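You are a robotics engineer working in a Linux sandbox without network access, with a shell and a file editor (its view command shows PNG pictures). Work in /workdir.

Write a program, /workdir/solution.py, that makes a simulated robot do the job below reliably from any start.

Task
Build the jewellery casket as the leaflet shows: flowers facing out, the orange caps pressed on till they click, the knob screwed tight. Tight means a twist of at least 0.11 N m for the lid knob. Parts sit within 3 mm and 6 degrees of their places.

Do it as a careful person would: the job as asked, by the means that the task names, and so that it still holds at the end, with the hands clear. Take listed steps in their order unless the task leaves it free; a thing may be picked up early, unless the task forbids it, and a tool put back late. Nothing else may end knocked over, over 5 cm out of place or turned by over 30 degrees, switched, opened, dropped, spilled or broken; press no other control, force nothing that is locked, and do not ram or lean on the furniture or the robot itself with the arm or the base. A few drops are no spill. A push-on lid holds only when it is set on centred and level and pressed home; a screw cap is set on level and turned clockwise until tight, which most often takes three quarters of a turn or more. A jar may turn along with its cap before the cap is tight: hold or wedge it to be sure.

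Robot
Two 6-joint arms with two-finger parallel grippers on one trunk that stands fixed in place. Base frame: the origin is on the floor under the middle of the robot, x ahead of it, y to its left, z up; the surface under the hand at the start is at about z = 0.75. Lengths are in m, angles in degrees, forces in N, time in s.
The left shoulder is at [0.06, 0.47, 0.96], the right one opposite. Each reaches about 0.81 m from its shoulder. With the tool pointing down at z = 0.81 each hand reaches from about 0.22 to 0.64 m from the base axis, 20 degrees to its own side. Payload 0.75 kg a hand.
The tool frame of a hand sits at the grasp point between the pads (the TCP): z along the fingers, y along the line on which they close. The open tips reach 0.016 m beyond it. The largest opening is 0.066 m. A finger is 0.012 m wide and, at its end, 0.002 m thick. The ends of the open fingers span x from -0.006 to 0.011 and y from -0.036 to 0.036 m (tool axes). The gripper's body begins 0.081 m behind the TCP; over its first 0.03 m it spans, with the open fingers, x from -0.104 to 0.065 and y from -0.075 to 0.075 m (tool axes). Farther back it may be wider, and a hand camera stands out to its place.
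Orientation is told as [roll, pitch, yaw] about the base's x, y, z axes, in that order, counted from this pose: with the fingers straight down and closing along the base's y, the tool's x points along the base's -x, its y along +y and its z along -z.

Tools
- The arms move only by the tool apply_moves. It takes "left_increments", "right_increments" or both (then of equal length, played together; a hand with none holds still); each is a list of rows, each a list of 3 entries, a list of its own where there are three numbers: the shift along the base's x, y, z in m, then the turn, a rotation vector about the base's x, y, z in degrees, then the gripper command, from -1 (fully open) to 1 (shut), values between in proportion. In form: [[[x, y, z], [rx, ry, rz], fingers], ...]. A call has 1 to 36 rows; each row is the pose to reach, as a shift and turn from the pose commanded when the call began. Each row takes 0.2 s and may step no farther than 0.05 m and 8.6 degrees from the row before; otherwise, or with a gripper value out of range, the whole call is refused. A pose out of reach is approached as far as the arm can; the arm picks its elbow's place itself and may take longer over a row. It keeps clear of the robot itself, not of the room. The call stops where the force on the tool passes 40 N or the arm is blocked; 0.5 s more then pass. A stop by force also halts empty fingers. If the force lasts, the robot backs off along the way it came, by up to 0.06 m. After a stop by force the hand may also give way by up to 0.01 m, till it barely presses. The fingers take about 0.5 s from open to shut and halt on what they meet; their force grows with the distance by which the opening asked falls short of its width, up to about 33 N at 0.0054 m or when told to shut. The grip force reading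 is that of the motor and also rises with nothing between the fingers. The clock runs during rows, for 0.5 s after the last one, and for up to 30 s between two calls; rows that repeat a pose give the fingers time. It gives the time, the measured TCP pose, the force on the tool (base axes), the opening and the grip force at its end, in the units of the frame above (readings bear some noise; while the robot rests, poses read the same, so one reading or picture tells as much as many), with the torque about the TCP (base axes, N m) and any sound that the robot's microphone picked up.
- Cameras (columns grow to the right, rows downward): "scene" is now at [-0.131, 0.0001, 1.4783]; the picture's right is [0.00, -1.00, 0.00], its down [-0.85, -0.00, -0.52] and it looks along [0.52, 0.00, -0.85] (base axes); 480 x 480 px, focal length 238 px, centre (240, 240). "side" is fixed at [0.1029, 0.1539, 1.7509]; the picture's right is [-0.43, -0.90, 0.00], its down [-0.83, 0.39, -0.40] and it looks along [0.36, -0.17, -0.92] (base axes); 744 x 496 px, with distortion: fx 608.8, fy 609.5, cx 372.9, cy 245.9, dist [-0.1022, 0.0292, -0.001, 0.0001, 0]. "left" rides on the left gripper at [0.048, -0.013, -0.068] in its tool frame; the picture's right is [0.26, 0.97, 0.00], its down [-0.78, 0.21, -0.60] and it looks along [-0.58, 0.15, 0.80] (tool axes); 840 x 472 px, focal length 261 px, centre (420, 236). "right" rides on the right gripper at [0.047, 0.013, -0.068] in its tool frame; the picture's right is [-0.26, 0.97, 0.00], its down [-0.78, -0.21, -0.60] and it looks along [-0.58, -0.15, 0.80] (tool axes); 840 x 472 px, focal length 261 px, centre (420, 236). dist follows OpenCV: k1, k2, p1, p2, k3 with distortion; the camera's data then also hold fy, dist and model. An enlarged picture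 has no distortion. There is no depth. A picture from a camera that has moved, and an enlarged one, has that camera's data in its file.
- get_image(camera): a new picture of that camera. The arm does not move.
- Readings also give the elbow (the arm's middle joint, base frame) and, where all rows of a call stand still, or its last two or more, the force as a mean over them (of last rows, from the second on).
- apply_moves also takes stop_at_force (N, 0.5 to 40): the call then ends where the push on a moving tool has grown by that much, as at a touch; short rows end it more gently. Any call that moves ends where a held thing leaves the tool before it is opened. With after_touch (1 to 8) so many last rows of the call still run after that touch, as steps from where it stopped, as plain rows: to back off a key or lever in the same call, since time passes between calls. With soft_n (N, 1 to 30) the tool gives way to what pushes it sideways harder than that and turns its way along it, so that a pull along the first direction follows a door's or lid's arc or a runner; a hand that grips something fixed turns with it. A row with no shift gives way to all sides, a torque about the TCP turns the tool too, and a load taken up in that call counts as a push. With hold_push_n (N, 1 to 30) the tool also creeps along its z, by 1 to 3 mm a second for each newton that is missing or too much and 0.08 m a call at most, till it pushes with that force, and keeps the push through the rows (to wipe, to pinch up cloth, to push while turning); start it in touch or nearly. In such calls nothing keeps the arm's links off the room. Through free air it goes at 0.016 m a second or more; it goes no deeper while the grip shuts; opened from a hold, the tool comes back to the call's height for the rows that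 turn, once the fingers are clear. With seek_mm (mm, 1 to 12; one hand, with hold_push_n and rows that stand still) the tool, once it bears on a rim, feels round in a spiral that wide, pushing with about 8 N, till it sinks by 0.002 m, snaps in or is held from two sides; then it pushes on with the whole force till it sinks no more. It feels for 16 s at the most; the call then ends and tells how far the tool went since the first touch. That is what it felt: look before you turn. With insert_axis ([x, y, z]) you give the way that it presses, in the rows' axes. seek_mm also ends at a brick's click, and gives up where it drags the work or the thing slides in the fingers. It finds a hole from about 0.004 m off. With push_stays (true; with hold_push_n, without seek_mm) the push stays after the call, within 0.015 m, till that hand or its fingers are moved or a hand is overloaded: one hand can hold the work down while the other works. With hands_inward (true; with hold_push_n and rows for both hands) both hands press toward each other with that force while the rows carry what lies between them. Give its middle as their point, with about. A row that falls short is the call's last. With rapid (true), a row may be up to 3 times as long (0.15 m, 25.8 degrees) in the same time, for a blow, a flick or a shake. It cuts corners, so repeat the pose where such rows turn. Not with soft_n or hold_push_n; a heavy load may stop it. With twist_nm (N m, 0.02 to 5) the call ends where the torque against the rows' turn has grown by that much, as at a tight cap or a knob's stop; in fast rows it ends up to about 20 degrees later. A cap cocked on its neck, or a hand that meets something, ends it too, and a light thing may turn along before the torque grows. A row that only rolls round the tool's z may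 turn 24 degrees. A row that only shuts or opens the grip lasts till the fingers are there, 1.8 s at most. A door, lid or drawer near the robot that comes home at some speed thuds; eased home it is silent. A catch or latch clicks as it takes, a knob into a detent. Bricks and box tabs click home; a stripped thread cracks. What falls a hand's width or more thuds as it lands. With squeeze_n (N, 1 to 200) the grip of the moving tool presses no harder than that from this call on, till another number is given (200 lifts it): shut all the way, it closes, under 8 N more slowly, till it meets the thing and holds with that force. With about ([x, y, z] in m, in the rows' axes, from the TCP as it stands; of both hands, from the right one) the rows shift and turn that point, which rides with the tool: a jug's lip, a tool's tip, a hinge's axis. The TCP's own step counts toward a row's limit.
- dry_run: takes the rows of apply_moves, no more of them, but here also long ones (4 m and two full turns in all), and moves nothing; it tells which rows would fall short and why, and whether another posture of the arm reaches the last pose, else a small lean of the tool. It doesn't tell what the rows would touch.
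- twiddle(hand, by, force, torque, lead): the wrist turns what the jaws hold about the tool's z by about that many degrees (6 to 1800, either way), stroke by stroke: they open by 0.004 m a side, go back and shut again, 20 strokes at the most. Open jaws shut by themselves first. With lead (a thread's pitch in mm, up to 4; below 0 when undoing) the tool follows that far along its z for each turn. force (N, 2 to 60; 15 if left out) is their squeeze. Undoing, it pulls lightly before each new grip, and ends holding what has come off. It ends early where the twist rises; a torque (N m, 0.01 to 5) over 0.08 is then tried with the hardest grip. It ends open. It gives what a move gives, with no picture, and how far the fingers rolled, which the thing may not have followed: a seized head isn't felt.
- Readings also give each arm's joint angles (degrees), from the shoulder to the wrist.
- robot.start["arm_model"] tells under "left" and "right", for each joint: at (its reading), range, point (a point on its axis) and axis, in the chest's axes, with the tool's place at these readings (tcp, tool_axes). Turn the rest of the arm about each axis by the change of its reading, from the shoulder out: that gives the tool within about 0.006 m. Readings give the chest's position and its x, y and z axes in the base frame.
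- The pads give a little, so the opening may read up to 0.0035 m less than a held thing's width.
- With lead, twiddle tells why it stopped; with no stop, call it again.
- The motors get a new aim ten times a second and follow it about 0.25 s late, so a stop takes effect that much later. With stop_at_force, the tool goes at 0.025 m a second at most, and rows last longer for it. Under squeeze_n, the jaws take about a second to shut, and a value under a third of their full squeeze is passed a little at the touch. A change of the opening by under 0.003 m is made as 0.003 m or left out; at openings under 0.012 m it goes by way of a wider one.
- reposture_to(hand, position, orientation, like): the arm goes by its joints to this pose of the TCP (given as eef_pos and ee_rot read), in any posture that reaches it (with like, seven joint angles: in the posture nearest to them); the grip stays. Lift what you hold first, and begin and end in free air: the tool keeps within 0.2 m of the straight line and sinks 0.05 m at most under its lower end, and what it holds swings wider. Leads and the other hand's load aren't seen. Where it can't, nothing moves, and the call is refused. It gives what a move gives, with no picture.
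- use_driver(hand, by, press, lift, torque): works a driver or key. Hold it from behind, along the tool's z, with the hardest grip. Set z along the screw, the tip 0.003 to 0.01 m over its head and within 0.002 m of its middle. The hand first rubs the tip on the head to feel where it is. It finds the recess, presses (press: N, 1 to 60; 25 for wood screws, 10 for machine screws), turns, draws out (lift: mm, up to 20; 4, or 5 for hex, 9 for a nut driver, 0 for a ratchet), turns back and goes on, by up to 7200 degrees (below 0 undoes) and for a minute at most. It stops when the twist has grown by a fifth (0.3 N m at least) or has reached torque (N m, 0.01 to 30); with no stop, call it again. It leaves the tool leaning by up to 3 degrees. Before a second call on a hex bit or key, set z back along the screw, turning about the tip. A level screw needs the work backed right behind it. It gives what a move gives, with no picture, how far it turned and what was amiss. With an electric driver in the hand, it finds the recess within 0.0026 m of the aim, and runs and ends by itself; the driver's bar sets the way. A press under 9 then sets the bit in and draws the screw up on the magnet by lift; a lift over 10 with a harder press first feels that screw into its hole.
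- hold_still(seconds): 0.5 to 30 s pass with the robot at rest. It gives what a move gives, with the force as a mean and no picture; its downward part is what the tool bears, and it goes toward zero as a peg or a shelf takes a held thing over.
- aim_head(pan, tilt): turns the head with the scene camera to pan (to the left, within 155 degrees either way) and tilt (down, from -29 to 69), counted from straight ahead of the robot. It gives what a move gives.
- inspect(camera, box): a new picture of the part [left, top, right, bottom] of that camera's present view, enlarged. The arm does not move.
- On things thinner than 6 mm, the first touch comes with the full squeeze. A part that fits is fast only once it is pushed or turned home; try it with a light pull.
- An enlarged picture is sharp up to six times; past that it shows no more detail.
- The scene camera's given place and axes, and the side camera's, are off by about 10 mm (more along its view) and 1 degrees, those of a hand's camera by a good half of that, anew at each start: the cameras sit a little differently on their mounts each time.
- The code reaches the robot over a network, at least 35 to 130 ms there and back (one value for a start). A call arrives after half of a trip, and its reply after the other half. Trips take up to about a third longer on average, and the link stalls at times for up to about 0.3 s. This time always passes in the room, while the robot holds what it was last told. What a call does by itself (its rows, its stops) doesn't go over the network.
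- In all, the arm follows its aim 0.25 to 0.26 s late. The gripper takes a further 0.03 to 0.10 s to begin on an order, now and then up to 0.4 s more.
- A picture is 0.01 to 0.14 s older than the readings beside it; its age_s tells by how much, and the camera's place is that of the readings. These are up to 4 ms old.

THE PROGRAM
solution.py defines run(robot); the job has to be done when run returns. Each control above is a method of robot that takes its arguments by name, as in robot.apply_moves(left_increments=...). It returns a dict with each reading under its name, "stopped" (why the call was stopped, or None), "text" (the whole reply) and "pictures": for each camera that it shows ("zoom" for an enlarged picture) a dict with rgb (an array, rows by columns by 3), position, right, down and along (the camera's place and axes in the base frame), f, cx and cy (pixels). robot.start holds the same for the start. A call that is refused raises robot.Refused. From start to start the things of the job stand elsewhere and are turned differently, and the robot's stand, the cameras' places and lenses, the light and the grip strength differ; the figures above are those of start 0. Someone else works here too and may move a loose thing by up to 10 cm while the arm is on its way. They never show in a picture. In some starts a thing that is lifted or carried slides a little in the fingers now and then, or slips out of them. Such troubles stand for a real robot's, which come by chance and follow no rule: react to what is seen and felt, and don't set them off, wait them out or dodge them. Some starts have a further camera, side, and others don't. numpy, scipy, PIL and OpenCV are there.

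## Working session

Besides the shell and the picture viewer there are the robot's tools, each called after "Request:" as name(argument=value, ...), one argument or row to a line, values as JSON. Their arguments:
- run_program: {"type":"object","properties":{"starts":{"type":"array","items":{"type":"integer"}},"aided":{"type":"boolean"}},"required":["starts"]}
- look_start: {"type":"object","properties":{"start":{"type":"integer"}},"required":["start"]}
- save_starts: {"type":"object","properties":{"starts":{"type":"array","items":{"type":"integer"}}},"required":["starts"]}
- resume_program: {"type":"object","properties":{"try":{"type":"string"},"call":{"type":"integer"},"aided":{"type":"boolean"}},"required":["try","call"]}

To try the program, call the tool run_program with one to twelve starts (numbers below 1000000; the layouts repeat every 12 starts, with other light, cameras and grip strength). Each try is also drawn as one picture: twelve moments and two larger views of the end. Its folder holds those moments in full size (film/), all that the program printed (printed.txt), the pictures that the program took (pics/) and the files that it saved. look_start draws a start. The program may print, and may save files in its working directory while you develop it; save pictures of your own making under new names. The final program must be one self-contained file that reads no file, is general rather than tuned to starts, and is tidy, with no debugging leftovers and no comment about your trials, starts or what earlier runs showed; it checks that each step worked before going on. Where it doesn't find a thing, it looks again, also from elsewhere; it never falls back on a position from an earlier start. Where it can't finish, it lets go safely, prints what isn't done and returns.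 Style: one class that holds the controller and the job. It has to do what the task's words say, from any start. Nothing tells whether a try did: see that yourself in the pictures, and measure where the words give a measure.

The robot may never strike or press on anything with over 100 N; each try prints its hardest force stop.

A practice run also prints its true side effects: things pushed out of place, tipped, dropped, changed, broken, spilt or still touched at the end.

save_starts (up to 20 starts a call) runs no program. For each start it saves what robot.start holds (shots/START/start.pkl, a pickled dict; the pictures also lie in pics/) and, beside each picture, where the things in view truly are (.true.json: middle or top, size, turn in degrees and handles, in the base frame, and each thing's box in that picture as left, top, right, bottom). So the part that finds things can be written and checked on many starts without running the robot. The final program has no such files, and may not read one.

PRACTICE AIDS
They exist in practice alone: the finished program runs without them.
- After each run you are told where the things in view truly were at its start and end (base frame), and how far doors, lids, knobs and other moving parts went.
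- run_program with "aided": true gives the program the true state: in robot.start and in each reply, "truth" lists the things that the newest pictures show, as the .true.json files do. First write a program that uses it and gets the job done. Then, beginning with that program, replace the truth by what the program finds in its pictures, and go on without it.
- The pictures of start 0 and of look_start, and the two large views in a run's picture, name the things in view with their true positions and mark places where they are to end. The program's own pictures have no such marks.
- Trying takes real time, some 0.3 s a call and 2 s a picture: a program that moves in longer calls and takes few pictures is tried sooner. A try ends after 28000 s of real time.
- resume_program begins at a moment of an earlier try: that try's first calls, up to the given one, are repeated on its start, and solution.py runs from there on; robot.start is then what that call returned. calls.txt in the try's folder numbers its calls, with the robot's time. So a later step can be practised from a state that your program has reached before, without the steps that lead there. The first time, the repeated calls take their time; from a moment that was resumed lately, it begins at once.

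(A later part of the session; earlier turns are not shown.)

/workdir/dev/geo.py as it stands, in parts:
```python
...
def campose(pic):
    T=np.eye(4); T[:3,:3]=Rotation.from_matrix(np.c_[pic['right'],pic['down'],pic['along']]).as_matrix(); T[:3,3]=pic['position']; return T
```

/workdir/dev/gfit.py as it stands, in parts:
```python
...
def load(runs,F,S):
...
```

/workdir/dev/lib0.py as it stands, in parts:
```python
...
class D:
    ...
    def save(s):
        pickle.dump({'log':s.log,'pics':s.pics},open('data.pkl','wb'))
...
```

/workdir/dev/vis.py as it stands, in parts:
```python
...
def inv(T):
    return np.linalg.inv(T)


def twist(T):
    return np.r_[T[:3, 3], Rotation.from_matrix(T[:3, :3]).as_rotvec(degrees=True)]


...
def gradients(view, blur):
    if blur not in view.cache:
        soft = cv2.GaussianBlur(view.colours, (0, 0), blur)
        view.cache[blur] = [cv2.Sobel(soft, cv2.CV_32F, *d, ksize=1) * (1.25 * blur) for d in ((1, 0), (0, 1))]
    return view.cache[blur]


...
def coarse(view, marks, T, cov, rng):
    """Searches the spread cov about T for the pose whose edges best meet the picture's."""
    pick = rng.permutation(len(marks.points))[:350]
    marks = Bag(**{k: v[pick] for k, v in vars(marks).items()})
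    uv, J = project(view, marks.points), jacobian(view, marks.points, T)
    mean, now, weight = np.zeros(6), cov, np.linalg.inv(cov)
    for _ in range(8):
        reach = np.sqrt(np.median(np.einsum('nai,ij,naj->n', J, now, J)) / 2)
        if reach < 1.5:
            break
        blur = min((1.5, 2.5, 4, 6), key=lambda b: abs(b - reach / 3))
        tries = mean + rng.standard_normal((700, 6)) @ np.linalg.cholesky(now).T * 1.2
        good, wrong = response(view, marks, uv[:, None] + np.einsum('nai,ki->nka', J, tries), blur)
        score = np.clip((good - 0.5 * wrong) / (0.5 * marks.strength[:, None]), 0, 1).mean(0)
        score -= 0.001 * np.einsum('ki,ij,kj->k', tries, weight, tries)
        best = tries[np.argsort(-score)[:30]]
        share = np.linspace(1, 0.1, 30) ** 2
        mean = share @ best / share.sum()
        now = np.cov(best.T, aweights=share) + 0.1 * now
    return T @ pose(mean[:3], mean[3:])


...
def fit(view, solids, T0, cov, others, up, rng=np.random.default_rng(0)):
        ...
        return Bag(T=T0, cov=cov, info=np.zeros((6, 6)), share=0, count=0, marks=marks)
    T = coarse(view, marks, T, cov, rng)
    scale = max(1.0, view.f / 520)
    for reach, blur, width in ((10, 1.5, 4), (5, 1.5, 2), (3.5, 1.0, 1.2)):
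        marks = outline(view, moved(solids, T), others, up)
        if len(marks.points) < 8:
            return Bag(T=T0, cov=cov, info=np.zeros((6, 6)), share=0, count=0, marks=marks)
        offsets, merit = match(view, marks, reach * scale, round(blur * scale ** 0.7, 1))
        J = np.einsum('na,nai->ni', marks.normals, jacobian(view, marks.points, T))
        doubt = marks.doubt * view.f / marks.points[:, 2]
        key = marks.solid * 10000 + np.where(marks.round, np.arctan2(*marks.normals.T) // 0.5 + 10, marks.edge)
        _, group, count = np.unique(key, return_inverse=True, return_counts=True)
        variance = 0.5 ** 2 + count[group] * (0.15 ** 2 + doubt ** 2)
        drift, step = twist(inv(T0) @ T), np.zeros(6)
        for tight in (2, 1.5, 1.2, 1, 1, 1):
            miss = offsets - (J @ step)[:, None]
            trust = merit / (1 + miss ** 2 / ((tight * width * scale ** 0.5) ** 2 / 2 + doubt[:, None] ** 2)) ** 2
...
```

```bash
cd /workdir
python3 - <<'EOF'
import pickle
d=pickle.load(open('runs/008_start7/data.pkl','rb'))
for n,k,r,t in d['log']:
    if n in('inspect','get_image'): print(n,{a:b for a,b in r.items() if a!='truth'}); break
for n,k,r,t in d['log']:
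    if n=='apply_moves': print({a:b for a,b in r.items() if a!='truth'}); break
d=pickle.load(open('runs/007_start7/data.pkl','rb'))
for n,k,r,t in d['log']:
    if n in('get_image'): print(n,{a:b for a,b in r.items() if a!='truth'}); break
print([p['tag'] for p in pickle.load(open('runs/003_start5/data.pkl','rb'))['pics']]);print([p['tag'] for p in pickle.load(open('runs/004_start5/data.pkl','rb'))['pics']])
EOF
head -5 runs/008_start7/calls.txt; ls runs/008_start7 runs/008_start7/pics | head -30
```

```text
inspect {'stopped': None, 'text': '3.00 times; it has an f, cx and cy of its own', '3.00 times; it has an f, cx and cy of its own': ''}
{'stopped': None, 'text': "clock: 7.1\nleft_eef_pos: [0.2203, 0.0774, 1.0667]\nleft_ee_rot: [-87.3, -40.7, 13.7]\nleft_ft_force: [1.5, -4.0, -2.0]\nleft_mean force: [2.32, -4.7, -1.67]\nleft_moment: [0.23, 0.08, 0.04]\nleft_finger_gap: 0.0051\nleft_grasp_force: 0.0\nleft_joint angles: [61.8, -11.9, 0.0, 141.7, -20.3, -39.4, 64.7]\nleft_elbow: [0.0581, 0.4731, 1.266]\nright_eef_pos: [0.2693, -0.3997, 0.9757]\nright_ee_rot: [-0.4, 1.1, 0.0]\nright_ft_force: [3.9, 1.4, 0.9]\nright_mean force: [3.58, 1.78, 0.68]\nright_moment: [0.0, 0.07, -0.05]\nright_finger_gap: 0.066\nright_grasp_force: 0.1\nright_joint angles: [18.6, -23.1, 0.0, 129.4, 0.0, 75.0, 18.6]\nright_elbow: [-0.0, -0.4902, 1.2591]\nleft joints allow a turn about the tool's z of: [240.0, -110.0]\nchest position: [-0.0001, 0.0001, 0.96]\nchest axes: [[1.0, 0.0, 0.0], [0.0, 1.0, 0.0], [0.0, 0.0, 1.0]]\nhead pan, tilt: [15.7, 49.1]", 'clock': 7.1, 'left_eef_pos': [0.2203, 0.0774, 1.0667], 'left_ee_rot': [-87.3, -40.7, 13.7], 'left_ft_force': [1.5, -4.0, -2.0], 'left_mean force': [2.32, -4.7, -1.67], 'left_moment': [0.23, 0.08, 0.04], 'left_finger_gap': 0.0051, 'left_grasp_force':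 0.0, 'left_joint angles': [61.8, -11.9, 0.0, 141.7, -20.3, -39.4, 64.7], 'left_elbow': [0.0581, 0.4731, 1.266], 'right_eef_pos': [0.2693, -0.3997, 0.9757], 'right_ee_rot': [-0.4, 1.1, 0.0], 'right_ft_force': [3.9, 1.4, 0.9], 'right_mean force': [3.58, 1.78, 0.68], 'right_moment': [0.0, 0.07, -0.05], 'right_finger_gap': 0.066, 'right_grasp_force': 0.1, 'right_joint angles': [18.6, -23.1, 0.0, 129.4, 0.0, 75.0, 18.6], 'right_elbow': [-0.0, -0.4902, 1.2591], "left joints allow a turn about the tool's z of": [240.0, -110.0], 'chest position': [-0.0001, 0.0001, 0.96], 'chest axes': [[1.0, 0.0, 0.0], [0.0, 1.0, 0.0], [0.0, 0.0, 1.0]], 'head pan, tilt': [15.7, 49.1]}
get_image {'stopped': None, 'text': 'taken', 'taken': ''}
['a', 'b', 'c', 'd', 'dz', 'e']
['v0', 'v0_-1_1', 'v1', 'v1_1_-1', 'v1_1_1', 'v2', 'v2_-1_-1', 'v2_-1_1', 'v3', 'v3_-1_1', 'v3_1_1', 'v4', 'v4_-1_1', 'v4_1_1']
1 2.1 s reposture_to
2 5.5 s reposture_to
3 7.1 s apply_moves
4 7.2 s inspect
5 10.3 s reposture_to
runs/008_start7:
calls.txt
data.pkl
film
film.png
log.txt
pics
printed.txt
solution.py

runs/008_start7/pics:
000_left.json
000_left.png
000_right.json
000_right.png
000_scene.json
000_scene.png
000_side.json
000_side.png
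005_zoom.json
005_zoom.png
009_zoom.json
009_zoom.png
013_zoom.json
013_zoom.png
015_zoom.json
015_zoom.png
019_zoom.json
019_zoom.png
021_zoom.json
```

```bash
cd /workdir/dev; cat > t8.py <<'EOF'
from geo import *
import pickle
from kin0 import rpy
np.set_printoptions(precision=2,suppress=True,linewidth=200)
for n in range(6):
    s=pickle.load(open(f'../shots/{n}/start.pkl','rb'))
    o=[]
    for h in ('left','right'):
        m=s['arm_model'][h]
        T=np.eye(4); T[:3,:3]=Rotation.from_matrix(np.array(m['tool_axes']).T).as_matrix(); T[:3,3]=np.array(m['tcp'])+[0,0,0.96]
        M=inv(T)@campose(s['pictures'][h]); o+=[twist(M)*[1e3,1e3,1e3,1,1,1]]
    print(n,*o,np.array(m['tcp'])+[0,0,0.96]-s['right_eef_pos'])
print(m)
import json
for n in range(12):
    t=json.load(open([f'../shots/{n}/pics/'+f for f in __import__('os').listdir(f'../shots/{n}/pics') if f.endswith('scene.true.json')][0]))['things']
    F=[np.array(x['centre']) for x in t if x['name']=='casket frame'][0]
    print(n,F[:2]*1e3,[(x['name'].split()[-1],*((np.array(x['centre'])-F)[:2]*1e3).round().astype(int).tolist(),*([x['yaw'],x['tilt']] if 'lid'==x['name'][-3:] else [])) for x in t if x['name'] in('corner cap','lid knob','painted lid')])
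EOF
python3 t8.py
```

```text
0 [ 49.23 -12.62 -67.65 -31.28 -24.09  72.42] [ 47.4   14.67 -67.09 -25.84 -33.45 100.8 ] [ 0. -0.  0.]
1 [ 46.32 -13.38 -67.58 -31.17 -23.92  72.45] [ 48.93  10.89 -66.93 -25.68 -33.3  100.81] [0. 0. 0.]
2 [ 47.34 -11.4  -67.44 -31.18 -23.99  72.51] [ 45.79  12.39 -67.12 -25.68 -33.37 100.87] [ 0. -0.  0.]
3 [ 48.25 -11.37 -67.55 -31.15 -23.93  72.42] [ 45.9   13.76 -67.23 -25.68 -33.32 100.77] [0. 0. 0.]
4 [ 46.82 -13.75 -67.55 -31.14 -24.01  72.49] [ 49.31  11.9  -67.15 -25.65 -33.38 100.84] [-0.  0.  0.]
5 [ 48.08 -11.26 -67.56 -31.09 -24.03  72.39] [ 45.75  13.17 -67.14 -25.63 -33.44 100.72] [-0.  0.  0.]
{'at': [59.71, 9.52, 0.0, 73.05, 0.05, 98.22, 59.63], 'range': [[-175.0, 175.0], [-104.0, 70.0], [0.0, 0.0], [2.0, 178.0], [-175.0, 175.0], [-105.0, 126.0], [-175.0, 175.0]], 'point': [[0.06, -0.47, -0.048], [0.06, -0.47, 0.0], [0.06, -0.47, 0.0], [0.1146, -0.3764, 0.286], [0.2147, -0.2052, 0.3119], [0.2647, -0.1195, 0.3248], [0.2639, -0.1208, 0.2201]], 'axis': [[0.0, 0.0, 1.0], [-0.8635, 0.5043, 0.0], [0.0, 0.0, 0.0], [-0.8635, 0.5043, 0.0], [0.5001, 0.8563, 0.1292], [-0.8636, 0.5042, 0.0009], [-0.0077, -0.0115, -0.9999]], 'slides': [False, False, False, False, False, False, False], 'tcp': [0.2632, -0.1218, 0.1251], 'tool_axes': [[-1.0, -0.0008, 0.0069], [-0.0009, 0.9999, -0.0115], [-0.0069, -0.0115, -0.9999]]}
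0 [536.  50.] [('lid', -167, 227, 99.0, 0), ('cap', -18, -183), ('cap', -182, -236), ('cap', -152, -175), ('cap', 38, -292), ('knob', -191, -15)]
1 [536. 100.] [('lid', -150, 297, -135.0, 6), ('cap', -32, -132), ('cap', 35, -315), ('cap', -20, -175), ('cap', -148, -311), ('knob', -82, -147)]
2 [486. 100.] [('lid', -130, 225, -90.0, 0), ('cap', -99, -155), ('cap', -128, -219), ('cap', -64, -140), ('cap', -131, -277), ('knob', 153, -345)]
3 [436. 200.] [('lid', -159, 171, -84.0, 7), ('cap', -23, -181), ('cap', -138, -288), ('cap', -197, -119), ('cap', 82, -368), ('knob', -198, -35)]
4 [436.   0.] [('lid', -115, 303, -81.0, 6), ('cap', -41, -137), ('cap', -193, -21), ('cap', -132, -323), ('cap', -163, -156), ('knob', -170, -213)]
5 [436. 100.] [('lid', -128, 204, -105.0, 0), ('cap', -135, -324), ('cap', -38, -224), ('cap', -102, -87), ('cap', -79, -125), ('knob', -88, -188)]
6 [486. 100.] [('lid', -115, 267, 93.0, 0), ('cap', -32, -160), ('cap', -170, -177), ('cap', -96, -300), ('cap', -142, -329), ('knob', -21, -321)]
7 [436. 150.] [('lid', -147, 204, -56.0, 0), ('cap', -112, -332), ('cap', -41, -350), ('cap', -110, -90), ('cap', -22, -203), ('knob', -147, -129)]
8 [486.  50.] [('lid', -162, 177, -101.0, 8), ('cap', -168, -288), ('cap', -108, -159), ('cap', -109, -247), ('cap', -71, -169), ('knob', -72, -352)]
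9 [536.   0.] [('lid', -138, 302, -167.0, 6), ('cap', -186, -167), ('cap', 129, -251), ('cap', -44, -345), ('cap', -121, -402), ('knob', -177, -121)]
10 [436. 150.] [('lid', -148, 318, -176.0, 0), ('cap', -149, -258), ('cap', -107, -248), ('cap', -147, -98), ('cap', -18, -134), ('knob', -88, -349)]
11 [486.   0.] [('lid', -119, 186, 87.0, 0), ('cap', -172, -162), ('cap', -137, -168), ('cap', 39, -369), ('cap', -22, -279), ('knob', -108, -294)]
```

```bash
mkdir -p /workdir/dev/src; cd /workdir/dev/src; cat > a_shapes.py <<'EOF'
"""Builds the jewellery casket with two soft arms, guided by models of the parts that are fitted to the pictures.

Lengths are in mm and angles in degrees. Poses are 4 x 4 matrices; unless said otherwise they are in the board's axes,
whose origin lies on the board under the middle of the jig, with y along the board and z up.
"""
from itertools import product
from types import SimpleNamespace as Bag

import cv2
import numpy as np
from scipy.spatial.transform import Rotation

GREY, WALNUT, WOOD, BLUE, GREEN = (140, 142, 140), (150, 103, 78), (205, 175, 128), (50, 45, 130), (55, 140, 70)
RED, ORANGE, YELLOW, BRASS, BLACK = (195, 35, 50), (225, 80, 45), (215, 200, 55), (130, 105, 40), (42, 42, 42)
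OPPONENT = np.array([[0.15, 0.15, 0.15], [1, -1, 0], [0, 0.8, -0.8]], np.float32)
X, Y, Z = np.eye(3)


# Poses

def pose(place=(0, 0, 0), turn=(0, 0, 0)):
    T = np.eye(4)
    T[:3, :3], T[:3, 3] = cv2.Rodrigues(np.radians(np.array(turn, float)))[0], place
    return T


def axes(place, x, z):
    return np.vstack([np.column_stack([x, np.cross(z, x), z, place]), [0, 0, 0, 1]])


def inv(T):
    return np.linalg.inv(T)


def twist(T):
    return np.r_[T[:3, 3], Rotation.from_matrix(T[:3, :3]).as_rotvec(degrees=True)]


def untwist(t):
    return pose(t[:3], t[3:])


def carry(T, points):
    return np.asarray(points) @ T[:3, :3].T + T[:3, 3]


def about(point, turn):
    return pose(point) @ pose(turn=turn) @ pose(-np.asarray(point))


def spread(shift, turn, T=np.eye(4)):
    """The covariance of a body's twist that is unsure by so much along and about the axes of T (a pose in the body)."""
    R, (x, y, z) = T[:3, :3], T[:3, 3]
    lever = np.radians([[0, -z, y], [z, 0, -x], [-y, x, 0]]) @ R
    A = np.block([[R, lever], [np.zeros((3, 3)), R]])
    return A @ np.diag(np.r_[np.ones(3) * shift, np.ones(3) * turn] ** 2) @ A.T


def unit(v):
    return v / np.maximum(np.linalg.norm(v, axis=-1, keepdims=True), 1e-12)


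# Convex solids

def loft(rings, colour, doubt, bevel=0.4, smooth=False, paint=None):
    """A convex solid through rings of corners. Its edges lie within doubt of the real ones."""
    rings = np.asarray(rings, float)
    m, n = rings.shape[:2]
    corners, ahead = rings.reshape(-1, 3), np.roll(rings, -1, 1)
    normals = np.vstack([np.cross(ahead[1:] - rings[:-1], rings[1:] - ahead[:-1]).reshape(-1, 3), np.cross(rings, ahead).sum(1)[[0, -1]]])
    anchors = np.vstack([corners[:-n], corners[[0, -1]]])
    normals = unit(normals) * np.sign(((anchors - corners.mean(0)) * normals).sum(1))[:, None]
    i = np.arange(m * n)
    j = i - i % n + (i + 1) % n
    sides = (m - 1) * n
    edges = np.vstack([np.c_[i, j, np.where(i < n, sides, i - n), np.where(i < sides, i, sides + 1)], np.c_[j, j + n, i, j][:sides]])
    colours = np.tile(np.array(colour, float), (len(normals), 1))
    for face, tint in (paint or {}).items():
        colours[face] = tint
    return Bag(corners=corners, normals=normals, offsets=(normals * anchors).sum(1), edges=edges, colours=colours,
               doubt=doubt, bevel=0 if smooth else bevel, smooth=smooth)


def box(xs, ys, zs, colour, doubt, **more):
    (x0, x1), (y0, y1) = sorted(xs), sorted(ys)
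    return loft([[(x0, y1, z), (x0, y0, z), (x1, y0, z), (x1, y1, z)] for z in zs], colour, doubt, **more)


def lathe(profile, colour, doubt, sides=20):
    angles = np.arange(sides) * 2 * np.pi / sides
    return loft([[(r * np.cos(a), r * np.sin(a), z) for a in angles] for r, z in profile], colour, doubt, smooth=True)


def moved(solids, T):
    out = []
    for s in solids:
        normals = s.normals @ T[:3, :3].T
        out.append(Bag(**{**vars(s), 'corners': carry(T, s.corners), 'normals': normals, 'offsets': s.offsets + normals @ T[:3, 3]}))
    return out


def clearance(balls, solids):
    """The least distance between balls (x, y, z, radius) and solids, or somewhat less."""
    normals, offsets = np.vstack([s.normals for s in solids]), np.concatenate([s.offsets for s in solids])
    firsts = np.cumsum([0] + [len(s.offsets) for s in solids[:-1]])
    return (np.maximum.reduceat(balls[:, :3] @ normals.T - offsets, firsts, 1).min(1) - balls[:, 3]).min()


EOF
cat > c_vision.py <<'EOF'
# Fitting solids to a picture. Here poses and solids are in the camera's axes.

def project(view, points):
    return points[..., :2] / np.maximum(points[..., 2:], 1) * view.f + view.c


def rays(view, pixels):
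    return np.c_[(pixels - view.c) / view.f, np.ones(len(pixels))]


def lattice(view, step):
    return np.stack(np.meshgrid(*(np.arange(step // 2, n, step) for n in view.size)), -1).reshape(-1, 2)


def cast(view, solids, pixels):
    """Depth, solid, face and expected colour of what lies at each pixel."""
    ray = rays(view, pixels)
    depth, which, face = np.full(len(ray), np.inf), np.full(len(ray), -1), np.zeros(len(ray), int)
    colour = np.tile(np.array(GREY, float), (len(ray), 1))
    for k, s in enumerate(solids):
        near = np.arange(len(ray))
        if s.corners[:, 2].min() > 1:
            uv = project(view, s.corners)
            near = np.flatnonzero(((pixels >= uv.min(0)) & (pixels <= uv.max(0))).all(1))
        if not len(near):
            continue
        slope = ray[near] @ s.normals.T + 1e-12
        t = s.offsets / slope
        entries = np.where(slope < 0, t, -np.inf)
        entry = entries.max(1)
        hit = (entry < np.where(slope > 0, t, np.inf).min(1)) & (entry > 0) & (entry < depth[near])
        at, f = near[hit], entries[hit].argmax(1)
        depth[at], which[at], face[at] = entry[hit], k, f
        colour[at] = s.colours[f] * (0.9 if s.smooth else 0.6 + 0.4 * (s.normals[f] @ view.up)[:, None])
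    return depth, which, face, colour


def subset(marks, keep):
    return Bag(**{name: values[keep] for name, values in vars(marks).items()})


def outline(view, solids, others, spacing):
    """Marks on the edges that the solids should show, with the step in colour expected across each."""
    def joined(value):
        return np.concatenate([value(k, s) for k, s in enumerate(solids)])

    e = Bag(ends=joined(lambda k, s: s.corners[s.edges[:, :2]]), front=joined(lambda k, s: s.offsets[s.edges[:, 2:]] < 0),
            faces=joined(lambda k, s: s.edges[:, 2:]), outward=joined(lambda k, s: s.normals[s.edges[:, 2:]].sum(1)),
            traits=joined(lambda k, s: np.tile([k, s.doubt, s.bevel, s.smooth], (len(s.edges), 1))))
    e.edge = np.arange(len(e.ends))
    e = subset(e, e.front.any(1) & ~(e.front.all(1) & (e.traits[:, 3] > 0)) & (e.ends[:, :, 2].max(1) > 13))
    for i in (0, 1):
        a, b = e.ends[:, i], e.ends[:, 1 - i]
        a += (b - a) * (np.maximum(12 - a[:, 2], 0) / np.maximum(b[:, 2] - a[:, 2], 1))[:, None]
    uv = project(view, e.ends)
    e.length = np.linalg.norm(uv[:, 1] - uv[:, 0], axis=1)
    e.normals = unit((uv[:, 1] - uv[:, 0])[:, ::-1] * [-1, 1])
    e = subset(e, (e.length > np.where(e.traits[:, 3], 0.5, 4)) & (uv.max(1) > 0).all(1) & (uv.min(1) < view.size).all(1))
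    counts = np.clip(e.length / spacing, 1, 400).astype(int)
    m = subset(e, np.repeat(np.arange(len(counts)), counts))
    share = (np.arange(counts.sum()) - np.repeat(counts.cumsum() - counts, counts) + 0.5) / np.repeat(counts, counts)
    a, b = m.ends[:, 0], m.ends[:, 1]
    m.points = a + (b - a) * (share * a[:, 2] / (share * a[:, 2] + (1 - share) * b[:, 2]))[:, None]
    m = subset(m, ((project(view, m.points) > 3) & (project(view, m.points) < view.size - 4)).all(1))
    uv, depth = project(view, m.points), m.points[:, 2]
    solid, m.doubt, bevel, m.smooth = m.traits.T
    found = cast(view, solids + others, np.vstack([uv - 1.2 * m.normals, uv + 1.2 * m.normals]))
    depths, which, face, colour = (np.array(np.split(values, 2)) for values in found)
    own = (which == solid) & ((face == m.faces[:, 0]) | (face == m.faces[:, 1]) | (m.smooth > 0))
    step = (colour[1] - colour[0]) @ OPPONENT.T
    m.strength, m.step = np.linalg.norm(step, axis=1), unit(step)
    grazing = np.cross(m.ends[:, 0], m.ends[:, 1])
    out = np.where(m.front.all(1)[:, None], m.outward, grazing * np.sign((grazing * m.outward).sum(1))[:, None])
    m.points = m.points + (unit(out) - 2 * m.outward / (m.outward ** 2).sum(1)[:, None]) * bevel[:, None]
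    return subset(m, own.any(0) & (own | (depths > depth - 2 - 6 * depth / view.f)).all(0) & (m.strength > 8))


def balance(view, solids):
    """Sets the picture's colours so that the board looks as grey as it is."""
    pixels = lattice(view, 16)
    _, which, _, colour = cast(view, solids, pixels)
    seen = view.image[tuple(pixels[(which >= 0) & (np.abs(colour - GREY).max(1) < 1)].T[::-1])]
    seen = seen[(seen.min(1) > 0.6 * seen.max(1)) & (seen.max(1) > 60)]
    if len(seen) > 10:
        view.image = view.image * (GREY / np.median(seen, 0)).astype(np.float32)
    view.gradients = {}


def response(view, marks, pixels, blur):
    """How much of the step in colour at each pixel (marks by places by 2) is the expected one, and how much is not."""
    if blur not in view.gradients:
        soft = cv2.GaussianBlur(view.image @ OPPONENT.T, (0, 0), blur)
        view.gradients[blur] = [cv2.Sobel(soft, cv2.CV_32F, *d, ksize=1) * (1.25 * blur) for d in ((1, 0), (0, 1))]
    gx, gy = (cv2.remap(g, pixels.astype(np.float32), None, cv2.INTER_LINEAR) for g in view.gradients[blur])
    wanted = (marks.normals[:, :, None] * marks.step[:, None]).astype(np.float32)
    good = (gx @ wanted[:, 0, :, None] + gy @ wanted[:, 1, :, None])[..., 0]
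    return good, np.sqrt(np.maximum(np.einsum('nkc,nkc->nk', gx, gx) + np.einsum('nkc,nkc->nk', gy, gy) - good ** 2, 0))


def flow(view, points, T):
    """The shift in pixels of the points for each twist of the body at T."""
    x, y, z = points.T
    lens = np.zeros((len(z), 2, 3))
    lens[:, 0, 0] = lens[:, 1, 1] = view.f / z
    lens[:, 0, 2], lens[:, 1, 2] = -view.f * x / z ** 2, -view.f * y / z ** 2
    shift = lens @ T[:3, :3]
    return np.concatenate([shift, np.radians(np.cross(carry(inv(T), points)[:, None], shift))], 2)


def search(view, marks, T, cov, rng):
    """Searches the spread cov about T for the pose whose edges best meet the picture's."""
    marks = subset(marks, rng.permutation(len(marks.points))[:350])
    uv, J = project(view, marks.points), flow(view, marks.points, T)
    mean, now, weight = np.zeros(6), cov, inv(cov)
    for _ in range(9):
        reach = np.sqrt(np.median(np.einsum('nai,ij,naj->n', J, now, J)) / 2)
        if reach < 2:
            break
        blur = min((1.5, 2.5, 4, 6), key=lambda b: abs(b - reach / 3))
        tries = mean + rng.standard_normal((700, 6)) @ np.linalg.cholesky(now).T * 1.2
        good, wrong = response(view, marks, uv[:, None] + (J @ tries.T).transpose(0, 2, 1), blur)
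        score = np.clip((good - 0.5 * wrong) / (0.5 * marks.strength[:, None]), 0, 1).mean(0)
        best = tries[np.argsort(0.001 * ((tries @ weight) * tries).sum(1) - score)[:30]]
        share = np.linspace(1, 0.1, 30) ** 2
        mean = share @ best / share.sum()
        now = np.cov(best.T, aweights=share) + 0.1 * now
    return T @ untwist(mean)


def match(view, marks, reach, blur):
    """The three likeliest offsets across each mark at which the picture shows the expected step, and their merits."""
    steps = np.linspace(-reach, reach, 2 * int(np.ceil(2 * reach / blur)) + 1)
    good, wrong = response(view, marks, project(view, marks.points)[:, None] + steps[:, None] * marks.normals[:, None], blur)
    a, b, c = good[:, :-2], good[:, 1:-1], good[:, 2:]
    peak = (b > a) & (b >= c) & (b > 0.15 * marks.strength[:, None] + 1) & (b > 0.8 * wrong[:, 1:-1])
    offsets = steps[1:-1] + (steps[1] - steps[0]) * 0.5 * (a - c) / np.minimum(a - 2 * b + c, -1e-6)
    merit = np.where(peak, np.minimum(b / (0.6 * marks.strength[:, None]), 1), 0)
    order = np.argsort(-np.where(peak, b, 0), 1)[:, :3]
    return np.take_along_axis(offsets, order, 1), np.take_along_axis(merit, order, 1)


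def fit(view, solids, T0, cov, others, rng, spacing=6):
    """The pose of a body that is expected at T0 with spread cov; share is the part of its edges that was found."""
    weight, T, scale = inv(cov), T0, max(1.0, view.f / 520)
    for stage in (None, (10, 1.5, 4), (5, 1.5, 2), (3.5, 1.0, 1.2)):
        marks = outline(view, moved(solids, T), others, spacing)
        if len(marks.points) < 8:
            return Bag(T=T0, cov=cov, share=0, count=0, marks=marks)
        if stage is None:
            T = search(view, marks, T, cov, rng)
            continue
        reach, blur, width = stage
        offsets, merit = match(view, marks, reach * scale, round(blur * scale ** 0.7, 1))
        J = np.einsum('na,nai->ni', marks.normals, flow(view, marks.points, T))
        doubt = marks.doubt * view.f / marks.points[:, 2]
        key = np.where(marks.smooth, -20 * marks.traits[:, 0] - 10 + np.arctan2(*marks.normals.T) // 0.5, marks.edge)
        _, group, count = np.unique(key, return_inverse=True, return_counts=True)
        variance = 0.5 ** 2 + count[group] * (0.15 ** 2 + doubt ** 2)
        drift, step = twist(inv(T0) @ T), np.zeros(6)
        for slack in (2, 1.5, 1.2, 1, 1, 1):
            miss = offsets - (J @ step)[:, None]
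            trust = merit / (1 + miss ** 2 / ((slack * width) ** 2 * scale / 2 + doubt[:, None] ** 2)) ** 2
            best = np.arange(len(J)), trust.argmax(1)
            w = trust[best] / variance
            known = J.T @ (J * w[:, None]) + weight
            step = np.linalg.solve(known, J.T @ (w * offsets[best]) - weight @ drift)
        T = T @ untwist(step)
    marks.trust, marks.offset, marks.shift = trust[best], offsets[best], J @ step
    return Bag(T=T, cov=inv(known), share=(marks.trust > 0.2).mean(), count=(marks.trust > 0.2).sum(), marks=marks)


EOF
cat > ../fing.py <<'EOF'
import pickle,sys,numpy as np
ns={}
exec(open('/workdir/dev/src/a_shapes.py').read()+open('/workdir/dev/src/c_vision.py').read(),globals())
from scipy.optimize import least_squares
from PIL import Image
np.set_printoptions(precision=2,suppress=True,linewidth=200)
P0=dict(ax=6.6,bx=-1.5,zt=16.5,kx=19.,kz=-38.,cx=-19.,y0=0.,yin=0.11,t0=1.5,tout=0.3)
def fingers(gap,P):
    p=Bag(**P); out=[]
    for s in (-1,1):
        prof=[(p.ax,p.zt),(p.kx,p.kz),(p.cx,-48),(p.bx,p.zt)]
        out.append(loft([[(x,s*(gap/2+p.y0+t+k*(p.zt-z)),z) for x,z in prof] for t,k in((0,p.yin),(p.t0,p.yin+p.tout))],BLACK,0.2,bevel=0))
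    for s in (-1,1):
        prof=[(p.kx-1,p.kz+2),(25,-42),(27.5,-47),(27.5,-52),(24,-58),(18,-62),(18,-80),(-20,-80),(-24,-50)]
        out.append(loft([[(x,s*(gap/2+y),z) for x,z in prof] for y in (6,27)],BLACK,0.2,bevel=0))
    return out
def mkview(p): 
    im=p['rgb'].astype(np.float32); return Bag(image=im,f=p['f'],c=np.array([p['cx'],p['cy']])-0.5,size=np.array(im.shape[1::-1]),up=np.zeros(3),gradients={})
def campose(p): return axes(np.array(p['position'])*1e3,unit(np.array(p['right'])),unit(np.array(p['along'])))
def toolpose(s,h):
    T=np.eye(4); T[:3,:3]=Rotation.from_euler('xyz',s[h+'_ee_rot'],degrees=True).as_matrix()@np.diag([-1,1,-1]); T[:3,3]=np.array(s[h+'_eef_pos'])*1e3; return T
def draw(v,ms):
    im=(np.clip(v.image/255,0,1)**0.6*255).astype(np.uint8).copy()
    for m in ms:
        uv=project(v,m.points)+(m.normals*m.shift[:,None] if hasattr(m,'shift') else 0)
        for i,p in enumerate(uv): cv2.circle(im,tuple(np.round(p*16).astype(int)),18,(0,255,0) if hasattr(m,'trust') and m.trust[i]>.2 else (255,0,255),-1,cv2.LINE_AA,4)
    return im
KIN={('007_start5','left'):[2,-4.48,-.84,.76,-.21,-.04],('007_start5','right'):[1.97,.93,1.02,-.17,-.16,.04],('007_start7','left'):[2.29,.18,-13.69,.56,-.32,-.14],('007_start7','right'):[-6.02,-5.96,-7.67,.24,-.16,-.09]}
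if __name__=='__main__':
    ims=[]
    for (run,h),k in KIN.items():
        D=pickle.load(open(f'/workdir/runs/{run}/data.pkl','rb')); P={p['tag']:p for p in D['pics']}
        for t in ('_g-1','_g0.4'):
            p=P[h+t]; M=inv(toolpose(p['state'],h))@campose(p)@untwist(np.array(k)); v=mkview(p)
            S=fingers(p['state'][h+'_finger_gap']*1e3,P0)
            ims.append(draw(v,[outline(v,moved(S,inv(M)),[],6)])[120:])
    Image.fromarray(np.vstack([np.hstack(ims[i:i+2]) for i in range(0,8,2)])).save('/tmp/s.png')
EOF
cd ..; python3 fing.py
```

```text
(no output)
```

View /tmp/s.png

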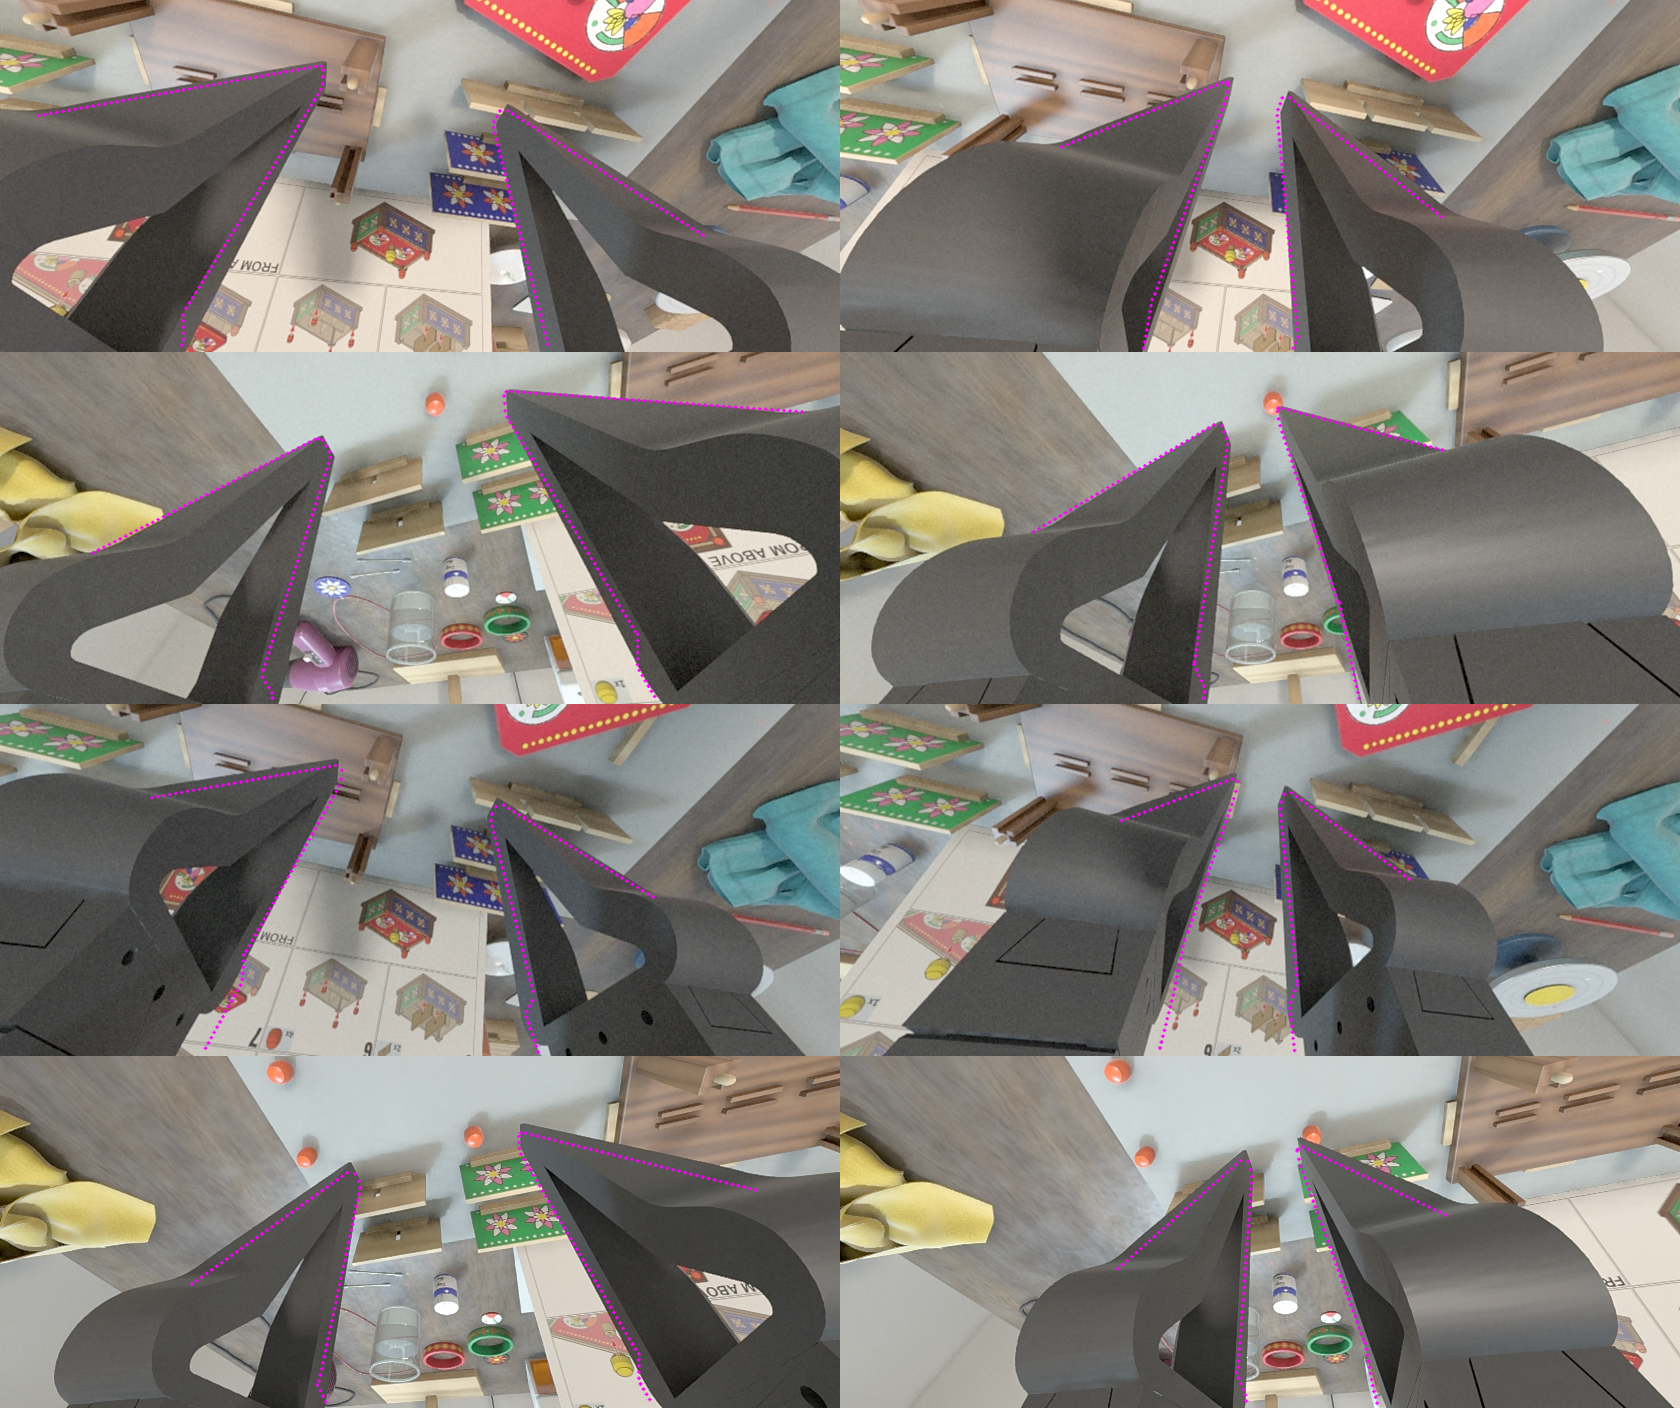

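```bash
cd /workdir/dev; cat > fing2.py <<'EOF'
from fing import *
P0=dict(ax=6.6,bx=-1.5,zt=16.5,kx=19.,cx=-21.,y0=0.,yin=0.11,t0=1.5,tout=0.3,rx=17.,rz=-50.,rr=10.5,ry=27.)
def fingers(gap,P):
    p=Bag(**P); out=[]
    for s in (-1,1):
        prof=[(p.ax,p.zt),(p.kx+(p.kx-p.ax)*10/54,-48),(p.cx,-48),(p.bx,p.zt)]
        out.append(loft([[(x,s*(gap/2+p.y0+t+k*(p.zt-z)),z) for x,z in prof] for t,k in((0,p.yin),(p.t0,p.yin+p.tout))],BLACK,0.2,bevel=0))
    for s in (-1,1):
        prof=[(p.rx+p.rr*np.cos(a),p.rz+p.rr*np.sin(a)) for a in np.arange(16)*np.pi/8]
        out.append(loft([[(x,s*(gap/2+y),z) for x,z in prof] for y in (7.5,p.ry)],BLACK,0.4,bevel=0))
    return out
def base(gap): return [box((-21,19),(s*(gap/2+7),s*(gap/2+27)),(-81,-48),BLACK,1) for s in (-1,1)]
obs=[];M=[];M0=[];sig=[]
for (run,h),k in KIN.items():
    D=pickle.load(open(f'/workdir/runs/{run}/data.pkl','rb')); P={p['tag']:p for p in D['pics']}
    p=P[h+'_g-1']; M0.append(inv(toolpose(p['state'],h))@campose(p)@untwist(np.array(k))); sig.append([1,1,1,.3,.3,.3])
    for t in ('_g-1','_g-0.3','_g0.4','_g0.85','_p7','_p0'):
        p=P[h+t]; obs.append((len(M0)-1,mkview(p),p['state'][h+'_finger_gap']*1e3))
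for n in range(12):
    s=pickle.load(open(f'../shots/{n}/start.pkl','rb'))
    for h in ('left','right'):
        p=s['pictures'][h]; M0.append(inv(toolpose(s,h))@campose(p)); sig.append([4,4,7,.4,.4,.4]); obs.append((len(M0)-1,mkview(p),s[h+'_finger_gap']*1e3))
sig=np.array(sig); rng=np.random.default_rng(0); d=np.zeros((len(M0),6)); names=list(P0); x=np.array([P0[n] for n in names]); x0=x.copy()
ps=np.array([1,1,1,3,3,.5,.05,1,.1,3,3,3,3])
for it in range(5):
    P=dict(zip(names,x)); rows=[];fits=[]
    for i,v,g in obs:
        S=fingers(g,P); T0=inv(M0[i]@untwist(d[i]))
        k=(1 if it==0 else 0.15); c=spread(np.maximum(sig[i][:3]*k,0.7),.3,inv(T0))
        r=fit(v,S[:2] if it<1 else S,T0,c,moved(base(g)+(S[2:] if it<1 else []),T0),rng); fits.append(r)
        if it==0 and i>3: d[i]=twist(inv(M0[i])@inv(r.T))
        m=subset(r.marks,r.marks.trust>0.2)
        px=project(v,m.points)+m.normals*m.offset[:,None]; rows.append((i,v,g,m.edge,px))
    def res(z,which=None):
        P=dict(zip(names,z[:len(x)])); dd=z[len(x):].reshape(-1,6); o=[]; cache={}
        for i,v,g,e,px in rows:
            key=round(g,1)
            if key not in cache: cache[key]=np.concatenate([s.corners[s.edges[:,:2]] for s in fingers(g,P)])
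            E=carry(inv(M0[i]@untwist(dd[i])),cache[key][e]); n=np.cross(E[:,0],E[:,1]); n/=np.linalg.norm(n[:,:2],axis=1)[:,None]
            o.append((rays(v,px)*n).sum(1)*v.f/np.where(e<24,1.5,4))
        return np.r_[np.concatenate(o),(z[:len(x)]-x0)/ps,(dd/sig).ravel()]
    r=least_squares(res,np.r_[x,d.ravel()],loss='soft_l1',f_scale=0.5,max_nfev=4); x=r.x[:len(x)]; d=r.x[len(x):].reshape(-1,6)
    print(dict(zip(names,x.round(3).tolist())),np.median(np.abs(r.fun)),np.mean([f.share for f in fits]))
print(d[:4]);print(d[4:].mean(0),d[4:].std(0))
ims=[draw(obs[k][1],[fits[k].marks])[120:] for k in (0,2,13,20,26,31,36,41)]
Image.fromarray(np.vstack([np.hstack(ims[i:i+2]) for i in range(0,8,2)])).resize((1260,1056)).save('/tmp/s.png')
EOF
time python3 fing2.py
```

```text
{'ax': 6.6, 'bx': -1.5, 'zt': 16.5, 'kx': 19.0, 'cx': -21.0, 'y0': 0.0, 'yin': 0.11, 't0': 1.5, 'tout': 0.3, 'rx': 17.0, 'rz': -50.0, 'rr': 10.5, 'ry': 27.0} 0.578581200452544 0.2926889590509985
{'ax': 6.6, 'bx': -1.5, 'zt': 16.5, 'kx': 19.0, 'cx': -21.0, 'y0': 0.0, 'yin': 0.11, 't0': 1.5, 'tout': 0.3, 'rx': 17.0, 'rz': -50.0, 'rr': 10.5, 'ry': 27.0} 0.6362229475938758 0.2776925907487701
{'ax': 6.6, 'bx': -1.5, 'zt': 16.5, 'kx': 19.0, 'cx': -21.0, 'y0': 0.0, 'yin': 0.11, 't0': 1.5, 'tout': 0.3, 'rx': 17.0, 'rz': -50.0, 'rr': 10.5, 'ry': 27.0} 0.6110732404022114 0.2769907039530493
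{'ax': 6.6, 'bx': -1.5, 'zt': 16.5, 'kx': 19.0, 'cx': -21.0, 'y0': 0.0, 'yin': 0.11, 't0': 1.5, 'tout': 0.3, 'rx': 17.0, 'rz': -50.0, 'rr': 10.5, 'ry': 27.0} 0.6302757919041652 0.27544340115632443
{'ax': 6.6, 'bx': -1.5, 'zt': 16.5, 'kx': 19.0, 'cx': -21.0, 'y0': 0.0, 'yin': 0.11, 't0': 1.5, 'tout': 0.3, 'rx': 17.0, 'rz': -50.0, 'rr': 10.5, 'ry': 27.0} 0.63383701781809 0.2794144809387076
[[0. 0. 0. 0. 0. 0.]
 [0. 0. 0. 0. 0. 0.]
 [0. 0. 0. 0. 0. 0.]
 [0. 0. 0. 0. 0. 0.]]
[-0.34  1.7  -2.51 -0.04  0.   -0.01] [3.55 2.85 5.58 0.02 0.03 0.06]
real	0m24.934s
user	0m24.167s
sys	0m2.507s
```

View /tmp/s.png

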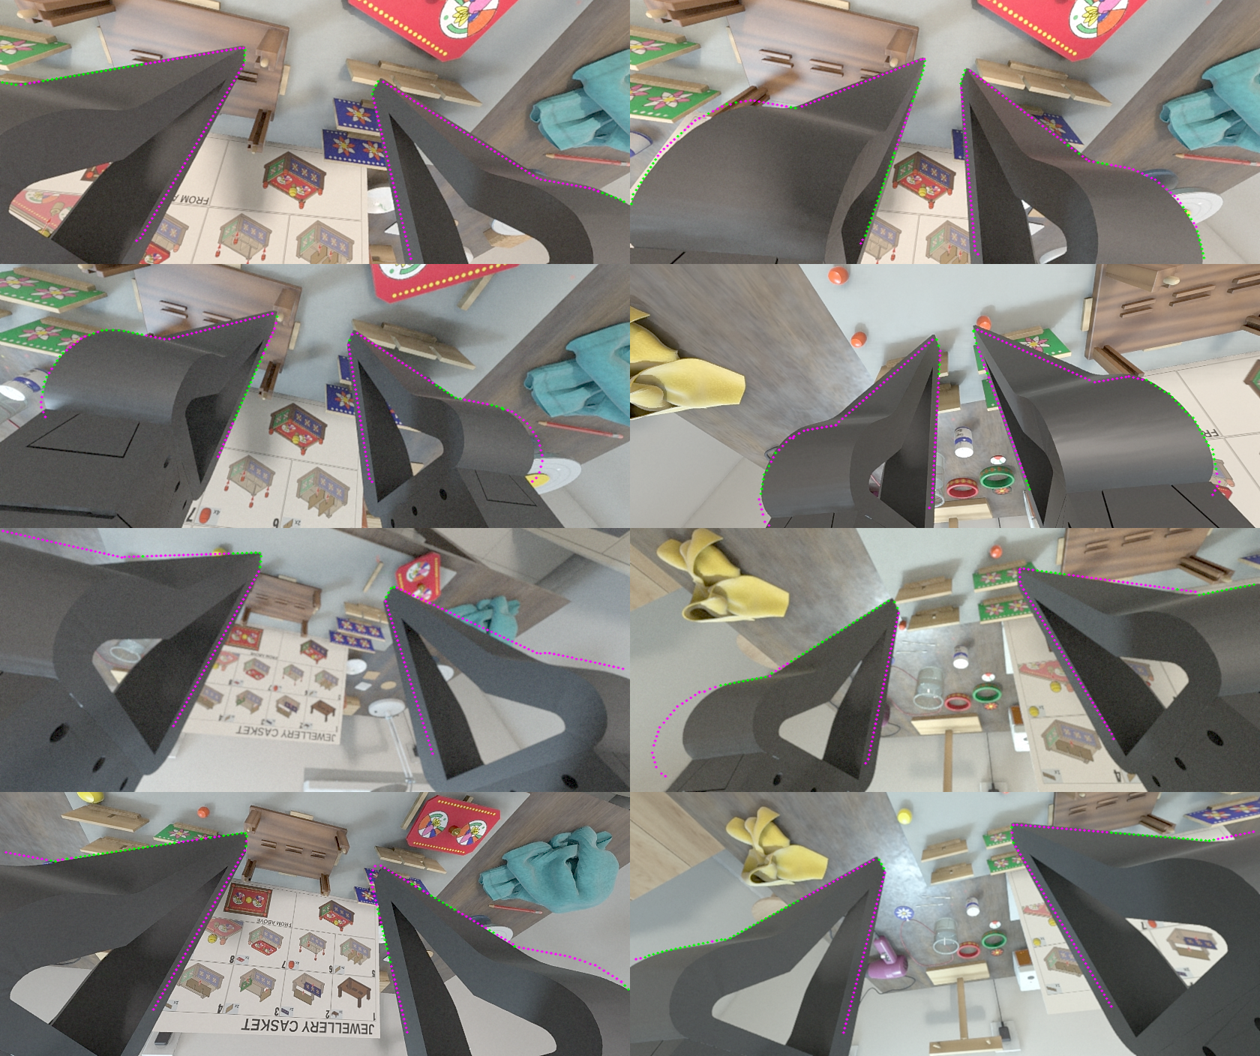

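```bash
cd /workdir/dev; python3 - <<'EOF'
s=open('fing2.py').read()
s=s.replace("sig=np.array(sig);","for i,v,g in obs: v.image=np.repeat(np.minimum(v.image.max(2,keepdims=True),140),3,2)\nsig=np.array(sig);")
s=s.replace("    r=least_squares(res,np.r_[x,d.ravel()],loss='soft_l1',f_scale=0.5,max_nfev=4); x=r.x[:len(x)]; d=r.x[len(x):].reshape(-1,6)\n",
"""    z=np.r_[x,d.ravel()]; f=res(z); J=np.array([(res(z+e*1e-3)-f)/1e-3 for e in np.eye(len(z))]).T; st=0*z
    for k in range(8):
        w=1/np.sqrt(1+((f+J@st)/0.7)**2); w[-len(z):]=3; st=-np.linalg.solve(J.T@(J*w[:,None]),J.T@(w*f))
    z=z+st; r=Bag(fun=res(z)); x=z[:len(x)]; d=z[len(x):].reshape(-1,6)
""").replace("range(5)","range(7)").replace("k=(1 if it==0 else 0.15)","k=(1 if it in(0,3) else 0.15)").replace("if it==0 and i>3","if it in(0,3) and i>3")
open('fing2.py','w').write(s)
EOF
time python3 fing2.py
```

```text
{'ax': 7.641, 'bx': -1.008, 'zt': 16.633, 'kx': 19.258, 'cx': -21.585, 'y0': -0.03, 'yin': 0.111, 't0': 2.058, 'tout': 0.316, 'rx': 17.0, 'rz': -50.0, 'rr': 10.5, 'ry': 27.0} 0.16107943215822232 0.3344696727503931
{'ax': 7.944, 'bx': -1.437, 'zt': 16.5, 'kx': 19.096, 'cx': -22.793, 'y0': -0.078, 'yin': 0.111, 't0': 1.929, 'tout': 0.326, 'rx': 16.572, 'rz': -49.147, 'rr': 10.563, 'ry': 26.619} 0.16286936301541405 0.4549204275441611
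{'ax': 8.12, 'bx': -1.661, 'zt': 16.248, 'kx': 19.118, 'cx': -23.815, 'y0': -0.087, 'yin': 0.111, 't0': 1.975, 'tout': 0.326, 'rx': 16.76, 'rz': -49.024, 'rr': 10.382, 'ry': 26.574} 0.1542421353992276 0.5328691481545856
{'ax': 8.163, 'bx': -1.756, 'zt': 16.213, 'kx': 19.083, 'cx': -24.851, 'y0': -0.064, 'yin': 0.109, 't0': 1.912, 'tout': 0.33, 'rx': 16.846, 'rz': -48.959, 'rr': 10.292, 'ry': 26.645} 0.14808599123316107 0.5980196864566861
{'ax': 8.119, 'bx': -1.786, 'zt': 16.373, 'kx': 19.068, 'cx': -25.072, 'y0': 0.005, 'yin': 0.104, 't0': 1.887, 'tout': 0.334, 'rx': 16.782, 'rz': -48.9, 'rr': 10.31, 'ry': 26.77} 0.13974492589539653 0.734448268025962
{'ax': 8.106, 'bx': -1.764, 'zt': 16.581, 'kx': 19.056, 'cx': -25.123, 'y0': 0.044, 'yin': 0.101, 't0': 1.866, 'tout': 0.337, 'rx': 16.748, 'rz': -48.723, 'rr': 10.304, 'ry': 26.831} 0.1423755606279522 0.8250706848769345
{'ax': 8.116, 'bx': -1.735, 'zt': 16.521, 'kx': 19.051, 'cx': -25.097, 'y0': 0.047, 'yin': 0.101, 't0': 1.861, 'tout': 0.338, 'rx': 16.743, 'rz': -48.749, 'rr': 10.298, 'ry': 26.851} 0.1434732941600561 0.8423517325064406
[[-1.14  0.18  0.22  0.05 -0.12  0.2 ]
 [-1.1  -0.54 -0.95  0.07  0.07 -0.17]
 [ 1.29  0.73  0.27 -0.02  0.03  0.04]
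 [-0.35  1.71  1.04 -0.07  0.2  -0.29]]
[-0.47 -0.23 -0.06 -0.04 -0.03  0.02] [3.41 2.76 7.7  0.24 0.19 0.27]
real	0m31.931s
user	0m31.286s
sys	0m2.599s
```

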